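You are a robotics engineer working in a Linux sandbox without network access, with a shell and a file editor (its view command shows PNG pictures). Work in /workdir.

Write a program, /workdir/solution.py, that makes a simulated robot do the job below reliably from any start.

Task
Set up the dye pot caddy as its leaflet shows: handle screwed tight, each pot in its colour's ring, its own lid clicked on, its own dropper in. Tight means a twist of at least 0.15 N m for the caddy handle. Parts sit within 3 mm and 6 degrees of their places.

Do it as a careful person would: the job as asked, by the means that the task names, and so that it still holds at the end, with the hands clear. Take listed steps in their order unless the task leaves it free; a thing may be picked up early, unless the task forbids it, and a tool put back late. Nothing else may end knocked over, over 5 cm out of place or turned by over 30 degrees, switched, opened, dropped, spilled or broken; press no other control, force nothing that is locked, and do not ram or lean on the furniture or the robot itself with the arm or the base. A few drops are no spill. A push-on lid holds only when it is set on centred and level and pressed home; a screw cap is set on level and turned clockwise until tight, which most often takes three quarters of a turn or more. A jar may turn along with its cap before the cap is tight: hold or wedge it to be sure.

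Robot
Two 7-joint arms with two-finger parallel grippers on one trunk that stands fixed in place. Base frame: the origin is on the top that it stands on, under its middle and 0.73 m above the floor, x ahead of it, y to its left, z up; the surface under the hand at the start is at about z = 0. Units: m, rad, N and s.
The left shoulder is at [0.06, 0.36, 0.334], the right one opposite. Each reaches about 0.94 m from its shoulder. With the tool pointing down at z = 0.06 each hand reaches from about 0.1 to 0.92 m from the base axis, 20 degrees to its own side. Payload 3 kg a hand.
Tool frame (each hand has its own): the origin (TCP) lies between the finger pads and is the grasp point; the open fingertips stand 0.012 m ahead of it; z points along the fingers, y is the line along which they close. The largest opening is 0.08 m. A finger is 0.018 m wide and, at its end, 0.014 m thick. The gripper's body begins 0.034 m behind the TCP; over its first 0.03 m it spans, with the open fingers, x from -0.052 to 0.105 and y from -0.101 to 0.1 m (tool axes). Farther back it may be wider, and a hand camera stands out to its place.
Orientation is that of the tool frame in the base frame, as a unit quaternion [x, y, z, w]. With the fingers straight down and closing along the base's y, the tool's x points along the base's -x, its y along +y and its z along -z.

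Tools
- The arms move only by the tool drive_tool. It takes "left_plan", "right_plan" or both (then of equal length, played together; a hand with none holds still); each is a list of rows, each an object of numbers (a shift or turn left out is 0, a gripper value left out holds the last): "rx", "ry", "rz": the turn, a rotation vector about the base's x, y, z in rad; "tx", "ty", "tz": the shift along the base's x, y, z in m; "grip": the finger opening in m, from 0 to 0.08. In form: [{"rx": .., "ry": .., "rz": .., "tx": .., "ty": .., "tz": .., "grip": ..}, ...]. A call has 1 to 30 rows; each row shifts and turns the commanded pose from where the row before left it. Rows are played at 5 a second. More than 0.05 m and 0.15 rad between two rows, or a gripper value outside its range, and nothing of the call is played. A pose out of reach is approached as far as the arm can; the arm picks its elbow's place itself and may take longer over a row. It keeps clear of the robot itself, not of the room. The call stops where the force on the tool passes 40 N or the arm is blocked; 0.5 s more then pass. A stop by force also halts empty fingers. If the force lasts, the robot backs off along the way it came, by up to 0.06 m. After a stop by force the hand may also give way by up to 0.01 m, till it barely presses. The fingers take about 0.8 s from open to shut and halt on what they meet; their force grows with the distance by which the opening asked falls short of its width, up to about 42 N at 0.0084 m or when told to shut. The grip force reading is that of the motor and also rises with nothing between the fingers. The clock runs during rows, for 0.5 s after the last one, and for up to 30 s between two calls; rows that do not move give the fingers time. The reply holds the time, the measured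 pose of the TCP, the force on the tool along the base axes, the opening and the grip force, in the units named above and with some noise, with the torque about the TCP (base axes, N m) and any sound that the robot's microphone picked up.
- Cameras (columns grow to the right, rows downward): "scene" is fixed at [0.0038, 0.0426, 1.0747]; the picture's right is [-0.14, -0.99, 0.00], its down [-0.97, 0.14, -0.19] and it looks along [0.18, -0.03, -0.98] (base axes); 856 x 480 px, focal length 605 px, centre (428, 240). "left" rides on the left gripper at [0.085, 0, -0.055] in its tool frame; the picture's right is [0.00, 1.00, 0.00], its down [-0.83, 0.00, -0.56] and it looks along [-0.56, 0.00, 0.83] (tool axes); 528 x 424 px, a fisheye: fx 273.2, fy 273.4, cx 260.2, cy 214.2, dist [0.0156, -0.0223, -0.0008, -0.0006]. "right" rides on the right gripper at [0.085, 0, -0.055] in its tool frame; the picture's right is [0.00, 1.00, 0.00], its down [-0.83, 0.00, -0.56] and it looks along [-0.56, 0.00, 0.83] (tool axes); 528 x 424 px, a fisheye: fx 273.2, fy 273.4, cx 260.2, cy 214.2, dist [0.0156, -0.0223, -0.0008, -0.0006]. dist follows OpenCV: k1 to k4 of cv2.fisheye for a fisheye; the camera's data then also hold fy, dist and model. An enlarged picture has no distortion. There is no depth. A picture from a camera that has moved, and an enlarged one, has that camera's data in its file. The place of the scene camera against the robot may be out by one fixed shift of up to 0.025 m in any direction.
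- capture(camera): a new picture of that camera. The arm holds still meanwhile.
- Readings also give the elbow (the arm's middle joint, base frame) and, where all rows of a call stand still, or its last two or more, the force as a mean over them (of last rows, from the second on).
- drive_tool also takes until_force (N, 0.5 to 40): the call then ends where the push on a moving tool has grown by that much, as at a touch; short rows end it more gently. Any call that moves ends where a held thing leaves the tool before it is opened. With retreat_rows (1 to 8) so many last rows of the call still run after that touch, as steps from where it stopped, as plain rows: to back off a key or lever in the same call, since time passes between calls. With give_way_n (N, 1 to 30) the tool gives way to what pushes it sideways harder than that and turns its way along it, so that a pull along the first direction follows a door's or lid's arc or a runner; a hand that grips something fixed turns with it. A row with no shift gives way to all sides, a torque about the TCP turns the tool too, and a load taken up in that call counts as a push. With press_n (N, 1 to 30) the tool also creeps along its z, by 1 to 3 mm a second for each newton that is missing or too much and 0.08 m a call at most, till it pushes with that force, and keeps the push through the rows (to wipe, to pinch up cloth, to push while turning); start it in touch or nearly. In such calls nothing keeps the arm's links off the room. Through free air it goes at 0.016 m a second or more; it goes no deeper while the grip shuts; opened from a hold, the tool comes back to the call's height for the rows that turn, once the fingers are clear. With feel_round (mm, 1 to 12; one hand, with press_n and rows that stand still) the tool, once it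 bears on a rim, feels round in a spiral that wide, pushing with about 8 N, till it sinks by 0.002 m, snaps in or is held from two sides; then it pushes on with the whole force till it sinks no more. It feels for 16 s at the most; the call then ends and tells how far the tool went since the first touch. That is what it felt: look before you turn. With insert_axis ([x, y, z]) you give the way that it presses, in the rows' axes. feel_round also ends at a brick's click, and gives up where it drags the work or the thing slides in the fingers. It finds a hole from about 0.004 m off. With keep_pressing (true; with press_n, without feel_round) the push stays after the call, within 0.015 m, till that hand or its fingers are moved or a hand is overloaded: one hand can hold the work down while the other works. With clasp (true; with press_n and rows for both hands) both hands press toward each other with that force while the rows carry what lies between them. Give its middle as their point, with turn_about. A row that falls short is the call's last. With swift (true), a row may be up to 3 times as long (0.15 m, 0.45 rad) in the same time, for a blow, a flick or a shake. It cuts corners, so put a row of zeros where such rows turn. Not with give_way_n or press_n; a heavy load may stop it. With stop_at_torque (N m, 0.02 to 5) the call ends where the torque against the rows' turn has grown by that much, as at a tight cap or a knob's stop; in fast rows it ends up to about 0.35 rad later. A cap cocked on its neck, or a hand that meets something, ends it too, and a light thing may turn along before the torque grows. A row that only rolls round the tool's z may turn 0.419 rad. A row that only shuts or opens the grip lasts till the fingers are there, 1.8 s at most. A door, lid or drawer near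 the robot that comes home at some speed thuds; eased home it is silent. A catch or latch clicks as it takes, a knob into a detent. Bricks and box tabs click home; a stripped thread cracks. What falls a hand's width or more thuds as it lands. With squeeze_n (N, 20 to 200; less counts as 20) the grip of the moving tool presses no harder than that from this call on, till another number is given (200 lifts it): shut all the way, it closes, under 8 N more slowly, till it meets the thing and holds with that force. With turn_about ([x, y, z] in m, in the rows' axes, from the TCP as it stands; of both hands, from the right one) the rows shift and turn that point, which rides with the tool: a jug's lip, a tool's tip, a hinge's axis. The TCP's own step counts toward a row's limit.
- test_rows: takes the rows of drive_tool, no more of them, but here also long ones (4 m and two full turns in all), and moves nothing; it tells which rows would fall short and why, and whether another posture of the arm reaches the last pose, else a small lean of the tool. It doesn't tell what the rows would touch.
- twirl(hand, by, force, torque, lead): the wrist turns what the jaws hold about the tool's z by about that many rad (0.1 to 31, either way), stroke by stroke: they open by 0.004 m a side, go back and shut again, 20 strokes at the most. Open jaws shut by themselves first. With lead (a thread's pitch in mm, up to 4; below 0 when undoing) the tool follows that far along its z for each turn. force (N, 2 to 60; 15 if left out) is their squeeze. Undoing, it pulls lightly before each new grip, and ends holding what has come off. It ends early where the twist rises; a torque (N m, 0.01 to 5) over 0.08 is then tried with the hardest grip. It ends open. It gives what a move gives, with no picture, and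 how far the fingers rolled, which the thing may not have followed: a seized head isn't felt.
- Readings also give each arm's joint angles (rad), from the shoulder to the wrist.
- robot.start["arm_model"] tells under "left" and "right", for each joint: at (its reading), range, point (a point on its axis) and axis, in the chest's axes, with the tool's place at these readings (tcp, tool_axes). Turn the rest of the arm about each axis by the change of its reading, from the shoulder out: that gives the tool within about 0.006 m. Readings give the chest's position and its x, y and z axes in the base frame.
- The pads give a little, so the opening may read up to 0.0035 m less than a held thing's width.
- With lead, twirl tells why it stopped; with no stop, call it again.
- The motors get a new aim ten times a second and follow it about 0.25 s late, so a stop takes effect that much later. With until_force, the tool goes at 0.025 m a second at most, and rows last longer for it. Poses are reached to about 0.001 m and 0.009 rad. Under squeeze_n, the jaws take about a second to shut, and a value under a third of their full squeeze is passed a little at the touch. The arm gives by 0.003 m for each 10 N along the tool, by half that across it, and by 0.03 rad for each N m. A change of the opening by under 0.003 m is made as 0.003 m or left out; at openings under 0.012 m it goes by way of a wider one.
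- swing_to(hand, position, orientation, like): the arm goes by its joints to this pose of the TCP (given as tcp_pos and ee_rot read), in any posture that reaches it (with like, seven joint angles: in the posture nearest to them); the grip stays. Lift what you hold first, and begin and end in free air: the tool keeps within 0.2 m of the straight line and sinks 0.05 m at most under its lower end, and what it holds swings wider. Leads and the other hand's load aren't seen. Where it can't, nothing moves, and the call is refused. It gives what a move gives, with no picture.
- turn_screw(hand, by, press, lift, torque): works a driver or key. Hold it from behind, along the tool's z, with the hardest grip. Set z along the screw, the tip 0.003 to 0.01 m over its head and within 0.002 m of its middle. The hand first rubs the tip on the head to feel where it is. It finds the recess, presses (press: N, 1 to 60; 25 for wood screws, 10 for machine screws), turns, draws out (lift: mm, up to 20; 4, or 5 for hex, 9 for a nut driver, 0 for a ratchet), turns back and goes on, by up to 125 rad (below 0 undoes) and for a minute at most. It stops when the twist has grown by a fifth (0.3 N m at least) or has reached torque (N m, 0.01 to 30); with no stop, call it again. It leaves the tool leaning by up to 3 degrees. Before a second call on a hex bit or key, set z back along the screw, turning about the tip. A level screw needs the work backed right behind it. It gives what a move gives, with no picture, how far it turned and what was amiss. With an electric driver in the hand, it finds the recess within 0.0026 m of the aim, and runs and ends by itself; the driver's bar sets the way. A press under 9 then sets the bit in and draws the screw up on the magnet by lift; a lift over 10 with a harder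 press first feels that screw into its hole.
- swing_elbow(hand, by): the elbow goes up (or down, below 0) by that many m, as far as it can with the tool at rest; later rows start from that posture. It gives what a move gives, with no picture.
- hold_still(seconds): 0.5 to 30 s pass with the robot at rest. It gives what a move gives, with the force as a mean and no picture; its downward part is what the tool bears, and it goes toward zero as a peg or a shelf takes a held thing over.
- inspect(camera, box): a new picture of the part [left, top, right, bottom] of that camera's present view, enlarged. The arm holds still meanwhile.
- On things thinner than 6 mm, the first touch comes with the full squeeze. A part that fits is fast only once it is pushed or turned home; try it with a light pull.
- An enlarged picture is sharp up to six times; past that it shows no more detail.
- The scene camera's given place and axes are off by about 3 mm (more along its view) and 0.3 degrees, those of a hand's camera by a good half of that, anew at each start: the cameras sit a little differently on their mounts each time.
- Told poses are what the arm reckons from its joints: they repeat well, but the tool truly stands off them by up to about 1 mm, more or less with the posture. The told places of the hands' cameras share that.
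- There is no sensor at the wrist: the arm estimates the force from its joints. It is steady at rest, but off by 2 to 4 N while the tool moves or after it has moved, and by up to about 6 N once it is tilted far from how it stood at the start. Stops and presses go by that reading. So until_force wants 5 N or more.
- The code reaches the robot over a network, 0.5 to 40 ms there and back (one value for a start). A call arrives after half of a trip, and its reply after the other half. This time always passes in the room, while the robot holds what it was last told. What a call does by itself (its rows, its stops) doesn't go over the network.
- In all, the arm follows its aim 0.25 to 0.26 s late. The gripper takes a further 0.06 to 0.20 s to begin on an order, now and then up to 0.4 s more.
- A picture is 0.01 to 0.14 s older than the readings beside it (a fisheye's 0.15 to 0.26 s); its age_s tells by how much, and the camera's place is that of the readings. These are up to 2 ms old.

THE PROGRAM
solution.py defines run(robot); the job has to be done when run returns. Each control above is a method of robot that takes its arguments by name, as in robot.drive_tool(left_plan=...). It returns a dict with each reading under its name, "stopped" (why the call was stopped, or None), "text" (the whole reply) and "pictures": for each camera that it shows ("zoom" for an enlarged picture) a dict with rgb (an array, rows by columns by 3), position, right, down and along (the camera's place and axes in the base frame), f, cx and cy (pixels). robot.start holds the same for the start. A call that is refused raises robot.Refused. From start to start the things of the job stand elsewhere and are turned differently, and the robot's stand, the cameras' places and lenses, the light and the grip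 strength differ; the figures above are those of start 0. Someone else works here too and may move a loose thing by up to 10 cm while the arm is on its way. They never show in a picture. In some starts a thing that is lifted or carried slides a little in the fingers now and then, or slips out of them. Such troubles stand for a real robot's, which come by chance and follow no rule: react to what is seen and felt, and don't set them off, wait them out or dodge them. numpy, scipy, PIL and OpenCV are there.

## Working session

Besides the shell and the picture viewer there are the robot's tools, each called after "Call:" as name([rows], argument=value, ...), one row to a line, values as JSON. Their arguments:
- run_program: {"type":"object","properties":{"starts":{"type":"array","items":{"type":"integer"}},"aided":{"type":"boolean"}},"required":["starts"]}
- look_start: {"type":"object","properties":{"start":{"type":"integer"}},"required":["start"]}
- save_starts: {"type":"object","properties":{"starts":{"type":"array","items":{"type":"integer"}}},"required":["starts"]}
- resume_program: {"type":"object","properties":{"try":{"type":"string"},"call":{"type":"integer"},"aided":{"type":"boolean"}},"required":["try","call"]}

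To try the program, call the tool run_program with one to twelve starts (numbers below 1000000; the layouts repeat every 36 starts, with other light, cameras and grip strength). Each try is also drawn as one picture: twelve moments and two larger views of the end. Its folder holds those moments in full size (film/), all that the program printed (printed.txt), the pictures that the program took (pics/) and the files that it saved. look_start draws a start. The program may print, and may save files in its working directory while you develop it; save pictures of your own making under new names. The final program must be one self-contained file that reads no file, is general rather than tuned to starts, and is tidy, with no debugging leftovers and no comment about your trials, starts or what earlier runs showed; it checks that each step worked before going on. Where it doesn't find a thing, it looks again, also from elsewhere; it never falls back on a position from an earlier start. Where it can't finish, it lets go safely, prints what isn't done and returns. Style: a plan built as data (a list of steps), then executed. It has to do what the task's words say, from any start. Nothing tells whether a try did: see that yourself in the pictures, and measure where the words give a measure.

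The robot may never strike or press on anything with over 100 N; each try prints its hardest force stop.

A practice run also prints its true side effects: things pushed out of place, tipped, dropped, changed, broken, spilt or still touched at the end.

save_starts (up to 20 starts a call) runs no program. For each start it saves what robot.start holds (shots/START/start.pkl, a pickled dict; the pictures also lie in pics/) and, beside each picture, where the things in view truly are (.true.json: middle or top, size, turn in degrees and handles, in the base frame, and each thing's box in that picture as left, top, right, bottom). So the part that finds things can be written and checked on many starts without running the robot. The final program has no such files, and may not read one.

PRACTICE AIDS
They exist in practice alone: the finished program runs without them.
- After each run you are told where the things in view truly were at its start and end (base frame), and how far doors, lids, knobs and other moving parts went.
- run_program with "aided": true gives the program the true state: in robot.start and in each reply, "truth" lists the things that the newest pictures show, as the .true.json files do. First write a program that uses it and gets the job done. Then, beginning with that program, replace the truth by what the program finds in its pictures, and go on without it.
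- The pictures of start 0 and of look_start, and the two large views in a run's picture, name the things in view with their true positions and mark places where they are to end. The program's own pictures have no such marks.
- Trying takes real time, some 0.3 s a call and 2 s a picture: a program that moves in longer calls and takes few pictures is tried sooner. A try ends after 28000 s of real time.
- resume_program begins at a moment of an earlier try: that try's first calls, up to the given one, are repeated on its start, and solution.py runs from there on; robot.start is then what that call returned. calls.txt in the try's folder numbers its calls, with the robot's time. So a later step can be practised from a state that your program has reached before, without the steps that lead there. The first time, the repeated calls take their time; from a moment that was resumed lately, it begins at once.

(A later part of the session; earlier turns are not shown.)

```bash
cd /workdir; cat dev/parts/50_body.py dev/parts/60_motion.py
```

```text
# -------------------------------------------------------------------------------- the robot's body

# The right arm; the left one is its mirror image at the same joint readings.
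SHOULDER, UPPER_ARM, FOREARM, TO_TCP = np.array([[.06, -.36, .334], [.0825, 0, .316], [-.0825, 0, .384],
                                                 [-.088, 0, .207]])
CHAIN = ((SHOULDER, 2), (0, 1), (0, 2), (UPPER_ARM, 1), (FOREARM, 2), (0, 1), (TO_TCP, 2))    # offset, axis
LOWEST = np.array([-2.80, -1.66, -2.80, .75, -2.20, -.40, -3.58])
HIGHEST = np.array([2.80, 1.66, 2.80, 2.99, 2.20, 2.20, 2.01])
EASY = np.array([.3, .1, 0., 2.2, 0., .8, -.8])
HIGH = np.array([0., -.3, 0., 2., 0., 1.44, 0.])
PARKED = np.array([0., -.35, -1.1, 1.8, -.3, 1.45, 0.])
FINGERS_DOWN = np.diag([-1., 1., -1.])
CAMERA = np.array([.085, 0, -.055])


def beads(a, b, count, radius):
    return np.c_[np.linspace(a, b, count), np.full(count, radius)]


# Balls (x, y, z, radius) that cover the links, each in the frame of its joint.
ARM_BALLS = {
    1: beads((0, -.07, 0), (0, .07, 0), 3, .07),
    2: beads((0, 0, .08), (.03, 0, .26), 4, .075),
    3: np.r_[beads((0, -.06, 0), (0, .06, 0), 2, .075), beads((-.0825, 0, .08), (-.0825, 0, .3), 4, .072)],
    4: beads((0, -.055, 0), (0, .055, 0), 3, .068),
    5: beads((-.088, 0, -.035), (-.088, 0, .085), 5, .053),
}
HAND_BALLS = np.r_[
    beads((0, -.082, -.054), (0, .082, -.054), 11, .021), beads((0, -.072, -.080), (0, .072, -.080), 7, .033),
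    beads((.011, -.094, -.043), (.011, .094, -.043), 2, .01), beads((-.011, -.094, -.043), (-.011, .094, -.043), 2, .01),
    beads((0, -.07, -.125), (0, .07, -.125), 3, .035), beads((-.038, 0, -.066), (-.038, 0, -.078), 2, .018),
    beads((.05, 0, -.085), (.07, 0, -.08), 2, .012), [(.09, 0, -.074, .024)]]
FINGER_BALLS = np.array([(0, .007, .003, .0105), (0, .011, -.012, .012), (0, .018, -.026, .013)])
# The foot and the bracket of the mast, and the arms' bases with the room that the robot keeps round them.
ROBOT_STAND = [solid((0, 0), .07, radius=.055), solid((-.031, 0), .115, (.099, .028), .01)] + [
    one for y in (.36, -.36) for one in (solid((.021, y), .144, (.049, .007), .084), solid((.06, y), .35, radius=.072))]
MAST_BALLS = beads((-.01, 0, .1), (-.17, 0, .85), 20, .045)


def mirrored(hand, poses):
    signs = np.array([1, 1 if hand == 'right' else -1, 1, 1])
    return poses * signs * signs[:, None]


def link_poses(hand, joints):
    """The frames of the seven joints, the last of them the tool's, for a batch of postures."""
    pose, poses = np.eye(4), []
    for angles, (offset, axis) in zip(np.atleast_2d(joints).T, CHAIN):
        step = np.tile(pose_of(offset), (len(angles), 1, 1))
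        step[:, :3, :3] = (about_y if axis == 1 else about_z)(angles)
        pose = pose @ step
        poses.append(pose)
    return mirrored(hand, np.array(poses))


def within_limits(joints):
    return ((joints > LOWEST) & (joints < HIGHEST)).all(-1)


def strain(joints):
    """How awkward postures are: far from the easy one, or near the end of a joint's range."""
    room = np.minimum(joints - LOWEST, HIGHEST - joints)
    return ((joints - EASY) ** 2 @ [.1, .15, .2, .1, .2, .1, .02]) + (ramp(room, .3, 0) ** 2).sum(-1) * .6


def postures(hand, tool):
    """All postures that put the tool at a pose, one for each step of the last joint."""
    tool = mirrored(hand, tool)
    q7 = np.arange(LOWEST[6], HIGHEST[6], .03)
    flange = tool[:3, :3] @ about_z(-q7)
    to_wrist = tool[:3, 3] - flange @ TO_TCP - SHOULDER
    upper, fore, found = length(UPPER_ARM), length(FOREARM), []
    with np.errstate(invalid='ignore'):
        q4 = (np.arctan2(UPPER_ARM[0], UPPER_ARM[2]) - np.arctan2(FOREARM[0], FOREARM[2])
              + np.arccos((length(to_wrist) ** 2 - upper ** 2 - fore ** 2) / (2 * upper * fore)))
        in_forearm, in_flange = about_y(-q4) @ UPPER_ARM + FOREARM, np.einsum('nji,nj->ni', flange, to_wrist)
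        swing = np.arccos(in_forearm[:, 2] / np.hypot(in_flange[:, 0], in_flange[:, 2]))
        for wrist, side in itertools.product((1, -1), repeat=2):
            q6 = (np.arctan2(-in_flange[:, 0], in_flange[:, 2]) + wrist * swing + 2) % (2 * np.pi) - 2
            turned = np.einsum('nij,nj->ni', about_y(q6), in_flange)
            q5 = np.arctan2(turned[:, 1], -turned[:, 0])
            arm = flange @ about_y(-q6) @ about_z(-q5) @ about_y(-q4)
            found.append(np.c_[np.arctan2(side * arm[:, 1, 2], side * arm[:, 0, 2]), side * np.arccos(arm[:, 2, 2]),
                               np.arctan2(side * arm[:, 2, 1], -side * arm[:, 2, 0]), q4, q5, q6, q7])
        found = np.concatenate(found)
        return found[within_limits(found)]


def follow(hand, joints, tools):
    """The postures reached by moving the tool to nearby poses with the least joint motion, and which are good."""
    tools = mirrored(hand, tools)
    for _ in range(5):
        frames = link_poses('right', joints)
        turn = Rotation.from_matrix(tools[..., :3, :3] @ frames[6, :, :3, :3].swapaxes(1, 2)).as_rotvec()
        miss = np.c_[tools[..., :3, 3] - frames[6, :, :3, 3], .3 * turn]
        axes = np.array([frame[:, :3, axis] for frame, (_, axis) in zip(frames, CHAIN)])
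        slopes = np.concatenate([np.cross(axes, frames[6, :, :3, 3] - frames[..., :3, 3]), .3 * axes], -1).swapaxes(0, 1)
        joints = joints + (slopes @ np.linalg.solve(slopes.swapaxes(1, 2) @ slopes + 1e-4 * np.eye(6), miss[..., None]))[..., 0]
    return joints, (length(miss) < .001) & within_limits(joints)


def moved_balls(frames, balls):
    centres = balls[:, :3] @ frames[:, :3, :3].swapaxes(1, 2) + frames[:, None, :3, 3]
    return np.concatenate([centres, np.broadcast_to(balls[:, 3:], centres[..., :1].shape)], -1)


def finger_balls(gap):
    one = FINGER_BALLS + [0, gap / 2, 0, 0]
    return np.r_[one, one * [1, -1, 1, 1]]


def load_balls(part, in_hand):
    spec = part.spec
    heights = np.linspace(.01, spec.height - .01, 1 + int(spec.height / .014))
    radii = [max(spec.radius_at(height + np.array([-.01, 0, .01]))) for height in heights]
    return np.c_[placed(in_hand, np.outer(heights, UP)), radii]


def apart(ones, others):
    """The least distance between two sets of balls."""
    between = ones[..., :, None, :].astype(np.float32) - (others * [1, 1, 1, -1])[..., None, :, :].astype(np.float32)
    return (length(between[..., :3]) - between[..., 3]).min((-1, -2))


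class Room:
    """The free room round one arm, while the other one stands still."""

    def __init__(self, hand, solids, other_joints, gap, load=np.zeros((0, 4))):
        self.hand, self.solids = hand, solids
        self.tips = np.r_[finger_balls(gap), load]
        other = link_poses(HANDS[1 - HANDS.index(hand)], other_joints)
        self.fixed = np.concatenate([MAST_BALLS] + [moved_balls(other[k], balls)[0] for k, balls in ARM_BALLS.items()]
                                    + [moved_balls(other[6], np.array([(0, 0, -.06, .13)]))[0]])

    def of_hand(self, tools):
        balls = moved_balls(tools, np.r_[self.tips, HAND_BALLS])
        over_table = (balls[..., 2] - balls[..., 3])[:, 2 * len(FINGER_BALLS):].min(1)
        return np.minimum((distance_to(self.solids, balls[..., :3]) - balls[..., 3]).min(1), over_table)

    def of_arm(self, joints):
        frames = link_poses(self.hand, joints)
        links = [moved_balls(frames[k], balls) for k, balls in ARM_BALLS.items()]
        near, far = np.concatenate(links[:2], 1), np.concatenate(links[2:], 1)
        end = np.concatenate(links[3:] + [moved_balls(frames[6], np.r_[HAND_BALLS[::2], HAND_BALLS[-1:], self.tips])], 1)
        return np.min([self.of_hand(frames[6]), apart(end, near), apart(np.concatenate([near, far, end], 1), self.fixed),
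                       (np.minimum(distance_to(self.solids, far[..., :3]), far[..., 2]) - far[..., 3]).min(1)], 0)


# ---------------------------------------------------------------------------------- planning moves

@dataclass
class Grasp:
    """A way to hold a part as it rests."""
    tools: np.ndarray       # tool poses that hold it alike, at different angles round its axis
    opening: float
    width: float
    penalty: float


@dataclass
class Stance:
    """A way to bring the tool to a part or a place: it swings to a look-out and goes straight on from there."""
    hand: str
    path: np.ndarray        # tool poses from the look-out to the contact
    joints: np.ndarray      # posture at the look-out
    cost: float
    grasp: Grasp = None

    def is_like(self, other):
        return (self.hand == other.hand and length(self.joints - other.joints) < .4
                and np.allclose(self.path[:, 2, 2:], other.path[:, 2, 2:], atol=.008))


def tool_pose(point, yaw, tilt):
    """Fingers down, then tilted (above 0 the camera rises) and turned."""
    return pose_of(point, about_z(yaw) @ FINGERS_DOWN @ about_y(tilt))


def kept_above(tool, level, opening):
    """The tool drawn back till its open fingertips clear a level."""
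    lowest = tool[2, 3] - np.abs(tool[2, :3]) @ [.009, opening / 2 + .01, .012]
    back = UP if abs(tool[2, 1]) < .01 else tool[:3, 2] / tool[2, 2]
    return shifted(tool, back * max(level + .0015 - lowest, 0))


def grasps(part):
    """The ways to hold a part, the best first: from above if it stands, across its axis if it lies."""
    spec, pose, found = part.spec, part.pose, []
    if not part.lying:
        point, ledge = placed(pose, UP * spec.grip), pose[2, 3] + spec.ledge
        for tilt in TILTS:
            tools = [kept_above(tool_pose(point, yaw, tilt), ledge, spec.opening) for yaw in YAWS]
            found.append(Grasp(np.array(tools), spec.opening, spec.width, 2.5 * abs(tilt)))
        return found
    for height, side, tilt in itertools.product((spec.grip, *spec.lying_grips), (1, -1), LYING_TILTS):
        width, axis = spec.width + 2 * (spec.radius_at(height) - spec.radius_at(spec.grip)), pose[:3, 2] * [1, 1, 0]
        level = tool_pose(placed(pose, UP * height), heading(side * axis), tilt)
        tools = [kept_above(pose_of(level[:3, 3], turn_by(axis * roll) @ level[:3, :3]), 0, width + .014)
                 for roll in ROLLS]
        tools = [tool for tool in tools if length(tool[:3, 3] - level[:3, 3]) < .008]
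        if tools and apart(HAND_BALLS, load_balls(part, np.linalg.inv(level) @ pose)) > .002:
            found.append(Grasp(np.array(tools), width + .014, width, 1.5 * (LYING_TILTS[0] - side * tilt)))
    return sorted(found, key=lambda grasp: grasp.penalty)


def path_to(contact, way, aside=0.):
    """Poses from a look-out to the contact; aside takes the look-out away from its camera's side."""
    away = np.cross(contact[:3, 1], UP) * aside
    return np.array([shifted(contact, way * share + away * out)
                     for share, out in ((1, 1), (1, 0), (.55, 0), (.25, 0), (0, 0))])


def placing_paths(part, in_hand, place):
    """Paths that set a held part on a place, with a look-out from which the part hides nothing of it."""
    contact = place @ np.linalg.inv(in_hand)
    eye, depth = placed(contact, CAMERA) - place[:3, 3], part.spec.entry - part.spec.seat
    rise = max(LOOK_OUT - contact[2, 3], depth + .03, .06)
    out, (radius, low) = length(eye[:2]), part.spec.profile[0]
    drop = eye[2] + rise - depth
    aside = np.clip(out + RING_RADIUS - drop * (out - radius - .006) / max(eye[2] - low, .01), 0, .07)
    spins = [pose_of(place[:3, 3], about_z(yaw)) @ pose_of(-place[:3, 3]) for yaw in YAWS]
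    return [np.array([path_to(spin @ contact, UP * rise, out) for spin in spins[:1 if lies(place) else None]])
            for out in (aside, 0.)]


def way_off(tool):
    """Where the open tool goes to leave a part that it has set down."""
    upright = tool[2, 2] < -np.cos(42 * DEG) and abs(tool[2, 1]) < .1
    return shifted(tool, APPROACH * UP if upright else -.055 * tool[:3, 2])


def easy_postures(room, tool):
    """A few clear postures for a pose of the tool, unlike each other and as easy as can be."""
    found, unlike = postures(room.hand, tool), []
    found = found[np.argsort(strain(found))]
    while len(found):
        unlike.append(found[0])
        found = found[length(found - found[0]) > .6]
    return np.array(unlike)[room.of_arm(np.array(unlike)) > TIGHT][:3] if unlike else []


def stances(room, room_to_arrive, paths, letting_go=False):
    """The feasible ways to follow one of these paths, the best first."""
    hand = room.hand
    paths = paths[room.of_hand(paths[:, -1]) > TIGHT] if len(paths) else []
    options = [(path, posture) for path in paths for posture in easy_postures(room, path[-1])]
    if not options:
        return []
    paths, joints = map(np.array, zip(*options))
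    good, clear, worst = np.ones(len(joints), bool), 1., 0.
    if letting_go:
        after, good = follow(hand, joints, np.array([way_off(tool) for tool in paths[:, -1]]))
        clear = room.of_arm(after)
    for tools in paths.swapaxes(0, 1)[::-1]:
        joints, reached = follow(hand, joints, tools)
        good, clear, worst = good & reached, np.minimum(clear, room.of_arm(joints)), np.maximum(worst, strain(joints))
    good &= (clear > TIGHT) & (room_to_arrive.of_arm(joints) > .012)
    costs = worst + 2 * ramp(clear, .025, TIGHT) ** 2
    return [Stance(hand, paths[k], joints[k], costs[k]) for k in np.argsort(costs) if good[k]]


def swing_is_clear(room, a, b, margin_at):
    """Whether the arm can go evenly by its joints from a to b, within the bounds that a swing has."""
    coarse = np.linspace(a, b, 9)
    tools = link_poses(room.hand, coarse)[6]
    points, line = tools[:, :3, 3], tools[-1, :3, 3] - tools[0, :3, 3]
    along = np.clip((points - points[0]) @ line / (line @ line + 1e-9), 0, 1)
    if (length(points - points[0] - along[:, None] * line).max() > .16
            or points[:, 2].min() < points[[0, -1], 2].min() - .035
            or tools[:, 2, 2].max() > tools[[0, -1], 2, 2].max() + .3):
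        return False
    way = length(np.diff(points, axis=0)).sum() + .12 * np.abs(b - a)[4:].sum()
    fine = np.linspace(a, b, 2 + int(way / .015))
    return all((room.of_arm(joints) > margin_at(joints)).all() for joints in (coarse, fine))


def waypoints(room, ends, margin, count):
    """Clear postures to go by: over both ends, round them, and at random between and above them."""
    found, raised, random = [], ends, np.random.default_rng(count)
    for _ in range(3):
        raised, reached = follow(room.hand, raised, link_poses(room.hand, raised)[6] + pose_of(UP * .06) - np.eye(4))
        found += list(raised[reached])
    between = ends[0] + np.clip(random.uniform(-.3, 1.3, (3 * count, 1)), 0, 1) * (ends[1] - ends[0])
    high = np.c_[between[:, 0] + between[:, 2], np.tile(HIGH[1:6], (3 * count, 1)), between[:, 6]]
    more = between + random.random((3 * count, 1)) ** 2 * (high - between) + random.normal(0, .2, (3 * count, 7))
    more = more[within_limits(more)]
    return np.array(found + list(more[room.of_arm(more) > margin + .01][:count])).reshape(-1, 7)


def route(room, start, goal, refused=()):
    """Postures to swing through from start to goal, clear of everything and without the refused swings."""
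    def margin_at(joints):
        """Close to an end that is tight, less room has to do."""
        away = length(link_poses(room.hand, joints)[6][:, None, :3, 3] - end_points)
        return np.minimum(margin, (slack + 8 * margin * (away + .05 * length(joints[:, None] - ends))).min(1))

    def passable(a, b):
        return (all(length(np.r_[a, b] - swing) > .3 for swing in refused) and swing_is_clear(room, a, b, margin_at))

    ends = np.array([start, goal])
    end_points, slack = link_poses(room.hand, ends)[6][:, :3, 3], room.of_arm(ends) - .003
    for margin, count in ((.025, 40), (.015, 100), (.007, 120)):
        nodes = np.r_[ends, waypoints(room, ends, margin, count)]
        costs = length((nodes[:, None] - nodes) * [1, 1, 1, 1, .5, .5, .3]) + .4
        np.fill_diagonal(costs, 0)
        queue, ways = [(0., 0., 0, 0)], {}
        while queue:
            _, cost, node, before = heapq.heappop(queue)
            if node not in ways and (node == 0 or passable(nodes[before], nodes[node])):
                ways[node] = ways[before] + [node] if node else []
                if node == 1:
                    return nodes[ways[1]]
                for after in set(range(len(nodes))) - set(ways):
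                    total = cost + costs[node, after]
                    heapq.heappush(queue, (total + costs[after, 1], total, after, node))
    raise Blocked('there is no clear way for the arm')


# ------------------------------------------------------------------------------ the robot's controls

class Arms:
    """The robot's calls, and the readings that they last gave."""

    def __init__(self, robot):
        self.robot, self.now, self.heard, self.cameras = robot, robot.start, [], {}

    def call(self, name, **arguments):
        try:
            reply = getattr(self.robot, name)(**arguments)
        except self.robot.Refused as refusal:
            raise Blocked(f'{name} was refused: {refusal}') from None
        if 'left_tcp_pos' in reply:
            self.now = reply
        if reply.get('heard'):
            self.heard.append(str(reply['heard']))
        if 'left the tool' in (reply.get('stopped') or ''):     # the fingers take a while to show it
            self.call('hold_still', seconds=1.)
        return reply

    def tool(self, hand):
        return pose_of(self.now[hand + '_tcp_pos'], Rotation.from_quat(self.now[hand + '_ee_rot']).as_matrix())

    def joints(self, hand):
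        return np.array(self.now[hand + '_joint angles'])

    def gap(self, hand):
        return self.now[hand + '_finger_gap']

    def push(self, hand):
        """How hard the tool presses down."""
        return self.now[hand + '_force'][2]

    def rows_to(self, hand, goal, step=.03):
        tool = self.tool(hand)
        move = np.r_[goal[:3, 3] - tool[:3, 3], turn_between(tool, goal)]
        count = int(min(27, 1 + max(length(move[:3]) / step, length(move[3:]) / .08)))
        return [dict(zip(('tx', 'ty', 'tz', 'rx', 'ry', 'rz'), map(float, move / count)))] * count

    def drive(self, hand, rows, **options):
        """Play rows; tells why they were stopped, if they were."""
        return self.call('drive_tool', **{hand + '_plan': rows}, **options)['stopped']

    def miss(self, hand, goal):
        """How far the tool is from a pose, a turn counted at the end of a held part."""
        tool = self.tool(hand)
        return max(length(goal[:3, 3] - tool[:3, 3]), .06 * length(turn_between(tool, goal)))

    def glide(self, hand, goal, within=.003):
        """Move the tool straight to a pose through free air."""
        for _ in range(3):
            if self.miss(hand, goal) < within:
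                return
            stopped = self.drive(hand, self.rows_to(hand, goal) + [{}] * 3)
            if stopped:
                raise Trouble(stopped)
        if self.miss(hand, goal) > .003:
            raise Blocked('the arm falls short')

    def feel(self, hand, goal, force):
        """Move the tool slowly toward a pose till it meets something."""
        return self.drive(hand, self.rows_to(hand, goal, .004) + [{}] * 2, until_force=force)

    def press(self, hand, force, **options):
        return self.drive(hand, [{}] * 6, press_n=force, insert_axis=[0, 0, -1], **options)

    def ease(self, hand):
        """Take the load off a tool that presses down."""
        if self.push(hand) > 5:
            self.drive(hand, [{'tz': .0003 * (self.push(hand) - 2)}, {}, {}])

    def grip(self, hand, gap, **options):
        if abs(self.gap(hand) - gap) > .003:
            self.drive(hand, [{'grip': gap}, {}], **options)

    def roll(self, hand, angle, step, **options):
        """Turn the tool about the vertical."""
        count = int(min(28, 1 + abs(angle) / step))
        return self.drive(hand, [{'rz': float(angle / count)}] * count + [{}], **options)

    def check_path(self, hand, path):
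        shifts = np.diff(np.r_[[self.tool(hand)[:3, 3]], path[:, :3, 3]], axis=0)
        rows = [dict(zip(('tx', 'ty', 'tz'), map(float, shift))) for shift in shifts]
        if self.call('test_rows', **{hand + '_plan': rows}).get(hand + ' hand would fall short'):
            raise Blocked('the arm would fall short')

    def swing(self, hand, joints):
        goal = link_poses(hand, joints)[6, 0]
        stopped = self.call('swing_to', hand=hand, position=goal[:3, 3].tolist(), like=joints.tolist(),
                            orientation=Rotation.from_matrix(goal[:3, :3]).as_quat().tolist())['stopped']
        if stopped:
            raise Trouble(stopped)

    def picture(self, hand, of=None):
        """A new picture: the whole view, or enlarged round some points. The first one calibrates the camera."""
        if of is None:
            self.call('hold_still', seconds=.5)
            data = self.call('capture', camera=hand)['pictures'][hand]
        else:
            data = self.call('inspect', camera=hand, box=self.box_round(hand, of))['pictures']['zoom']
        tool, gap = self.tool(hand), self.gap(hand)
        if hand not in self.cameras:
            white = white_of(data['rgb'])
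            first = Picture(data, white, tool, gap)
            self.cameras[hand] = first, white, mount_of(first)
        _, white, mount = self.cameras[hand]
        return Picture(data, white, tool, gap, mount)

    def box_round(self, hand, points):
        first = self.cameras[hand][0]
        pixels = first.project(placed(first.tool @ np.linalg.inv(self.tool(hand)), points))
        half = np.clip(np.ptp(pixels, axis=0).max() / 2 + 15, 60, 190)
        middle = np.clip((pixels.min(0) + pixels.max(0)) / 2, half, first.size - half)
        return [int(edge) for edge in (*middle - half, *middle + half)]
```

```bash
cd /workdir; sed -n 1,290p dev/parts/70_job.py
```

```text
# ----------------------------------------------------------------------------------------- the job

def circles_of(model, pose):
    return np.concatenate([placed(pose @ offset, surface(profile)[2][:, ::6]).reshape(-1, 3)
                           for _, profile, offset in model])


def other_than(hand):
    return HANDS[1 - HANDS.index(hand)]


@dataclass
class Hold:
    """A part between the fingers."""
    part: Part
    grasp: Grasp
    pose: np.ndarray        # in the tool's frame
    origin: np.ndarray      # where it was taken from


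class Job:
    """The skills that the steps of the plan are made of."""

    def __init__(self, robot):
        self.arms, self.world = Arms(robot), World()
        self.hand = HANDS[0]                # the hand at work; the other one is parked
        self.hold = None                    # what that hand holds
        self.opening = .08                  # the finger gap at which it lets go
        self.way_out = None                 # the pose to which it has to go back before it can swing
        self.failed = []                    # stances from which it did not go on well
        self.fresh = False                  # nothing has been touched since the last survey
        self.turned = 0.                    # how far the handle has been screwed

    @property
    def tool(self):
        return self.arms.tool(self.hand)

    # Getting about

    def room(self, hand, gap, but=(), hold=None, parked=True):
        other = PARKED if parked else self.arms.joints(other_than(hand))
        return Room(hand, self.world.solids(but), other, gap, *([load_balls(hold.part, hold.pose)] if hold else []))

    def travel(self, hand, goal):
        """Swing an arm to a posture, round everything that is known."""
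        arms, refused = self.arms, []
        room = self.room(hand, arms.gap(hand), hold=self.hold if hand == self.hand else None, parked=False)
        for _ in range(4):
            if np.abs(arms.joints(hand) - goal).max() < (.1 if goal is PARKED else .02):
                return
            for joints in route(room, arms.joints(hand), goal, refused):
                try:
                    arms.swing(hand, joints)
                except Blocked:
                    refused.append(np.r_[arms.joints(hand), joints])
                finally:
                    self.check_hold()
                if np.abs(arms.joints(hand) - joints).max() > .2:
                    break
            else:
                return
        raise Blocked('the arm does not take the posture asked for')

    def use(self, hand):
        self.travel(other_than(hand), PARKED)
        self.hand = hand

    def untried(self, options):
        return [one for one in options if not any(map(one.is_like, self.failed))]

    def take_stance(self, options):
        """Go to the look-out of the best stance that the robot can carry through, if there is one."""
        def cost(stance):
            return stance.cost + .1 * length((stance.joints - self.arms.joints(stance.hand)) * [1, 1, 1, 1, 1, 1, .5])

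        for _ in range(4):
            stance = min(self.untried(options), key=cost, default=None)
            if stance is None:
                break
            self.use(stance.hand)
            if stance.grasp:
                self.opening = stance.grasp.opening
                self.arms.grip(self.hand, self.opening)
            try:
                self.travel(self.hand, stance.joints)
                self.arms.check_path(self.hand, stance.path)
                return stance
            except Blocked:
                self.failed.append(stance)
        return None

    def check_hold(self):
        if self.hold and self.arms.gap(self.hand) < self.hold.grasp.width / 2:
            part, self.hold = self.hold.part, None
            raise Trouble(f'the {part} slipped out of the fingers')

    def glide(self, goal, within=.003):
        try:
            self.arms.glide(self.hand, goal, within)
        finally:
            self.check_hold()

    def back_out(self):
        if self.way_out is not None:
            goal, self.way_out = self.way_out, None
            self.glide(goal, .005)

    # Looking

    def raise_hands(self):
        """From wherever they start, bring the open hands up over everything."""
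        for hand in HANDS:
            tool = self.arms.tool(hand)
            self.arms.glide(hand, shifted(tool, UP * max(.38 - tool[2, 3], 0)), .01)
            self.arms.glide(hand, shifted(self.arms.tool(hand), [min(.5 - tool[0, 3], 0), 0, 0]), .01)

    def look_round(self, views):
        pictures = []
        for hand in (self.hand, other_than(self.hand)):
            self.use(hand)
            self.arms.grip(hand, .08)
            room = self.room(hand, .08)
            for point, yaw, tilt in views:
                found = postures(hand, mirrored(hand, tool_pose(point, yaw * DEG, tilt * DEG)))
                found = found[room.of_arm(found) > .02] if len(found) else found
                if len(found):
                    with suppress(Blocked):
                        self.travel(hand, found[np.argmin(strain(found))])
                        pictures.append(self.arms.picture(hand))
        return pictures

    def survey(self, thorough=False):
        """Look over the whole table with both hands and find everything, from more places where that is needed."""
        pictures = self.look_round(VIEWS)
        if thorough or self.world.read(pictures):
            self.world.read(pictures + self.look_round(MORE_VIEWS))
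        if self.world.caddy is None or self.world.leaflet is None:
            raise Trouble('the caddy or its leaflet is not in sight')
        self.fresh = True

    def check_surroundings(self):
        """Make sure that nothing has been put under the hand since the last survey."""
        if self.fresh:
            return
        picture, known = self.arms.picture(self.hand), self.world.known() + self.world.others
        colours = [colour for colour in COLOURS if not self.hold or colour != self.hold.part.colour]
        rows, columns = np.nonzero(strange_pixels(picture, accounted_for(picture, known), colours)[::3, ::3])
        ends = picture.on_level(3 * np.c_[columns, rows], .01)
        rays = np.linspace(picture.eye, ends[length((ends - picture.tool[:3, 3])[:, :2]) < .16], 50)
        if (distance_to(known, rays).min(0) > .008).sum() > 28:
            raise Trouble('something has been moved')

    def close_up(self, model, pose):
        """An enlarged picture of a model; the held part and the handle on the caddy count as in the way."""
        picture, handle = self.arms.picture(self.hand, circles_of(model, pose)), self.world.handle
        if self.hold:
            picture.hide(self.hold.part.whole_model, picture.tool @ self.hold.pose)
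        if handle.home:
            picture.hide(handle.model, self.world.place_of(handle))
        return picture

    def look_at(self, part, either_way=False):
        """Measure a loose part from close by. Gives how far it is from where it was thought to be."""
        pose, picture = part.pose, self.arms.picture(self.hand, circles_of(part.model, part.pose))
        guesses = [pose]
        if part.lying and either_way:
            guesses.append(pose_of(2 * part.middle(pose) * [1, 1, 0], about_z(np.pi)) @ pose)
        spread = [.006, .006, .0003, 0, 0, .1 if part.lying else 0]
        fits = [fit([picture], part.model, guess, spread, CLOSE_REACHES, part.middle(guess)) for guess in guesses]
        scores = [agreement(picture, part.model, one, .0009) for one in fits]
        if max(scores) < .4:
            raise Trouble(f'the {part} is not where it was')
        part.pose = fits[np.argmax(scores)]
        return length(placed(part.pose - pose, UP * part.spec.grip))

    def look_in_hand(self):
        """Measure how the held part sits between the fingers; it may have slid down or swung there."""
        def fitted(slide, swing):
            spread = [.001, .0003, .001, .004, .04 if part.spec.tube or swing else .012, 0]
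            guess = shifted(tool @ pose_of(0, about_y(swing)) @ self.hold.pose, -UP * slide)
            pose = fit([picture], model, guess, np.kron(np.eye(2), tool[:3, :3]) * spread, CLOSE_REACHES[1:],
                       tool[:3, 3])
            return agreement(picture, model, pose, .0005) - .05 * bool(slide) - .12 * bool(swing), pose

        part, model, tool = self.hold.part, self.hold.part.whole_model, self.tool
        held = tool @ self.hold.pose
        picture = self.arms.picture(self.hand, np.r_[circles_of(model, held), circles_of(model, held) - .012 * UP])
        found = [fitted(slide, 0) for slide in SLIDES]
        if max(score for score, _ in found) < .65:
            found += [fitted(slide, swing) for slide in SLIDES[:6:2] for swing in SWINGS]
        score, pose = max(found, key=lambda one: one[0])
        moved = length(placed(pose - held, [[0, 0, 0], UP * part.spec.height])).max()
        if score > .4 and (part.spec.tube or moved > .002):     # a smaller change is within the error of this look
            self.hold.pose = np.linalg.inv(tool) @ pose

    def look_at_caddy(self, colours=COLOURS):
        """Measure the caddy from close by, by these rings and what is in them."""
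        world, model = self.world, self.world.caddy_model(colours)
        picture = self.close_up(model, world.caddy)
        caddy = fit([picture], model, world.caddy, [.006, .006, .0003, 0, 0, .05 * (len(colours) > 1)], CLOSE_REACHES)
        if agreement(picture, model, caddy, .0009) < .4:
            raise Trouble('the caddy is not where it was')
        world.caddy = caddy
        return picture

    def look_at_place(self, part):
        """Measure the place where a part is to go; a pot has some play in its ring."""
        picture = self.look_at_caddy(COLOURS if part.kind == 'handle' else [part.colour])
        place = self.world.place_of(part)
        for below in self.world.under(part)[-1:]:
            top = fit([picture], below.model, self.world.place_of(below), [.001, .001, .0003, 0, 0, 0], (.002, .001))
            place[:2, 3] = top[:2, 3]
        return place

    def check_home(self, part):
        """Make sure by sight that a part has stayed in its ring or on its pot."""
        picture = self.close_up(self.world.caddy_model([part.colour]), self.world.caddy)
        if self.world.sighting([picture], part) < -.05:
            part.home = False
            raise Trouble(f'the {part} has not stayed in its place')

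    # Choosing how

    def picking(self, part, hand, grasp):
        paths = []
        for tool in grasp.tools:
            if abs(tool[2, 1]) < .01:
                paths.append(path_to(tool, UP * APPROACH))
            if tool[2, 2] > -.99 and (part.lying or not part.spec.tube):
                paths.append(path_to(tool, -APPROACH * tool[:3, 2]))
        paths, solids = np.array(paths), self.world.solids([part])
        if not part.spec.tube:
            balls = load_balls(part, part.pose)
            ways = paths[:, :-1, None, :3, 3] - paths[:, -1:, None, :3, 3]
            paths = paths[(distance_to(solids, balls[:, :3] + ways) - balls[:, 3]).min((1, 2))
                          > min((distance_to(solids, balls[:, :3]) - balls[:, 3]).min() - .001, TIGHT)]
        return self.untried(stances(self.room(hand, grasp.opening, [part]), self.room(hand, grasp.opening), paths))

    def placing(self, hand, hold, place):
        part = hold.part
        rooms = (self.room(hand, hold.grasp.opening, [part] + self.world.under(part)),
                 self.room(hand, hold.grasp.width, [part], hold))
        with_view, without = placing_paths(part, hold.pose, place)
        return (self.untried(stances(*rooms, with_view, True))
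                or [replace(one, cost=one.cost + 1) for one in self.untried(stances(*rooms, without, True))])

    def onward(self, part, poses, places, steepest):
        """The first few of these poses on the table from which a part could go on to one of the places."""
        before, found, solids = part.pose, [], self.world.solids([part])
        for part.pose in poses:
            balls = load_balls(part, part.pose)
            if ((distance_to(solids, balls[:, :3]) - balls[:, 3]).min() > .02
                    and self.ways_to(part, places, steepest, enough=1)):
                found.append(part.pose)
                if len(found) == 4:
                    break
        part.pose = before
        return found

    def free_spots(self, part, avoid=None):
        """Places on the table, in front of the leaflet, to stand a part on for a while; the roomiest first."""
        middle = np.array([.38, self.world.leaflet[1, 3], .01])
        points = middle + [(x, y, 0) for x in np.arange(-.22, .18, .02) for y in np.arange(-.40, .41, .02)]
        points = points if avoid is None else points[length(points - avoid) > .2]
        room = distance_to(self.world.solids([part]), points)
        spots = []
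        for point in points[np.argsort(.15 * length((points - middle) * [1, .5, 0]) - np.minimum(room, .11))]:
            if len(spots) < 12 and all(length(point[:2] - spot[:2, 3]) > .07 for spot in spots):
                spots.append(pose_of(point * [1, 1, 0]))
        return self.onward(part, spots, [self.world.place_of(part)], part.spec.steepest)

    def ways_to(self, part, places, steepest=np.pi, enough=np.inf):
        """Stances for taking a part so that it can then be set on one of these places."""
        found = []
        for grasp, hand in itertools.product(grasps(part), HANDS):
            if not places or len(found) >= enough or grasp.penalty > min([one.cost for one in found], default=np.inf):
                break
            if (np.linalg.inv(grasp.tools[0]) @ part.pose)[2, 2] > -np.cos(steepest):
                continue
            picks = self.picking(part, hand, grasp)
            if not picks:
                continue
            if part.lying:
                picks = [pick for pick in picks if np.allclose(pick.path[-1], picks[0].path[-1])]
            hold = Hold(part, grasp, np.linalg.inv(picks[0].path[-1]) @ part.pose, part.pose)
            for end in itertools.islice(filter(None, (self.placing(hand, hold, place) for place in places)), 1):
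                extra = grasp.penalty + end[0].cost + .3 * (hand != self.hand)
                found += [replace(pick, cost=pick.cost + extra, grasp=grasp) for pick in picks]
        return found
```

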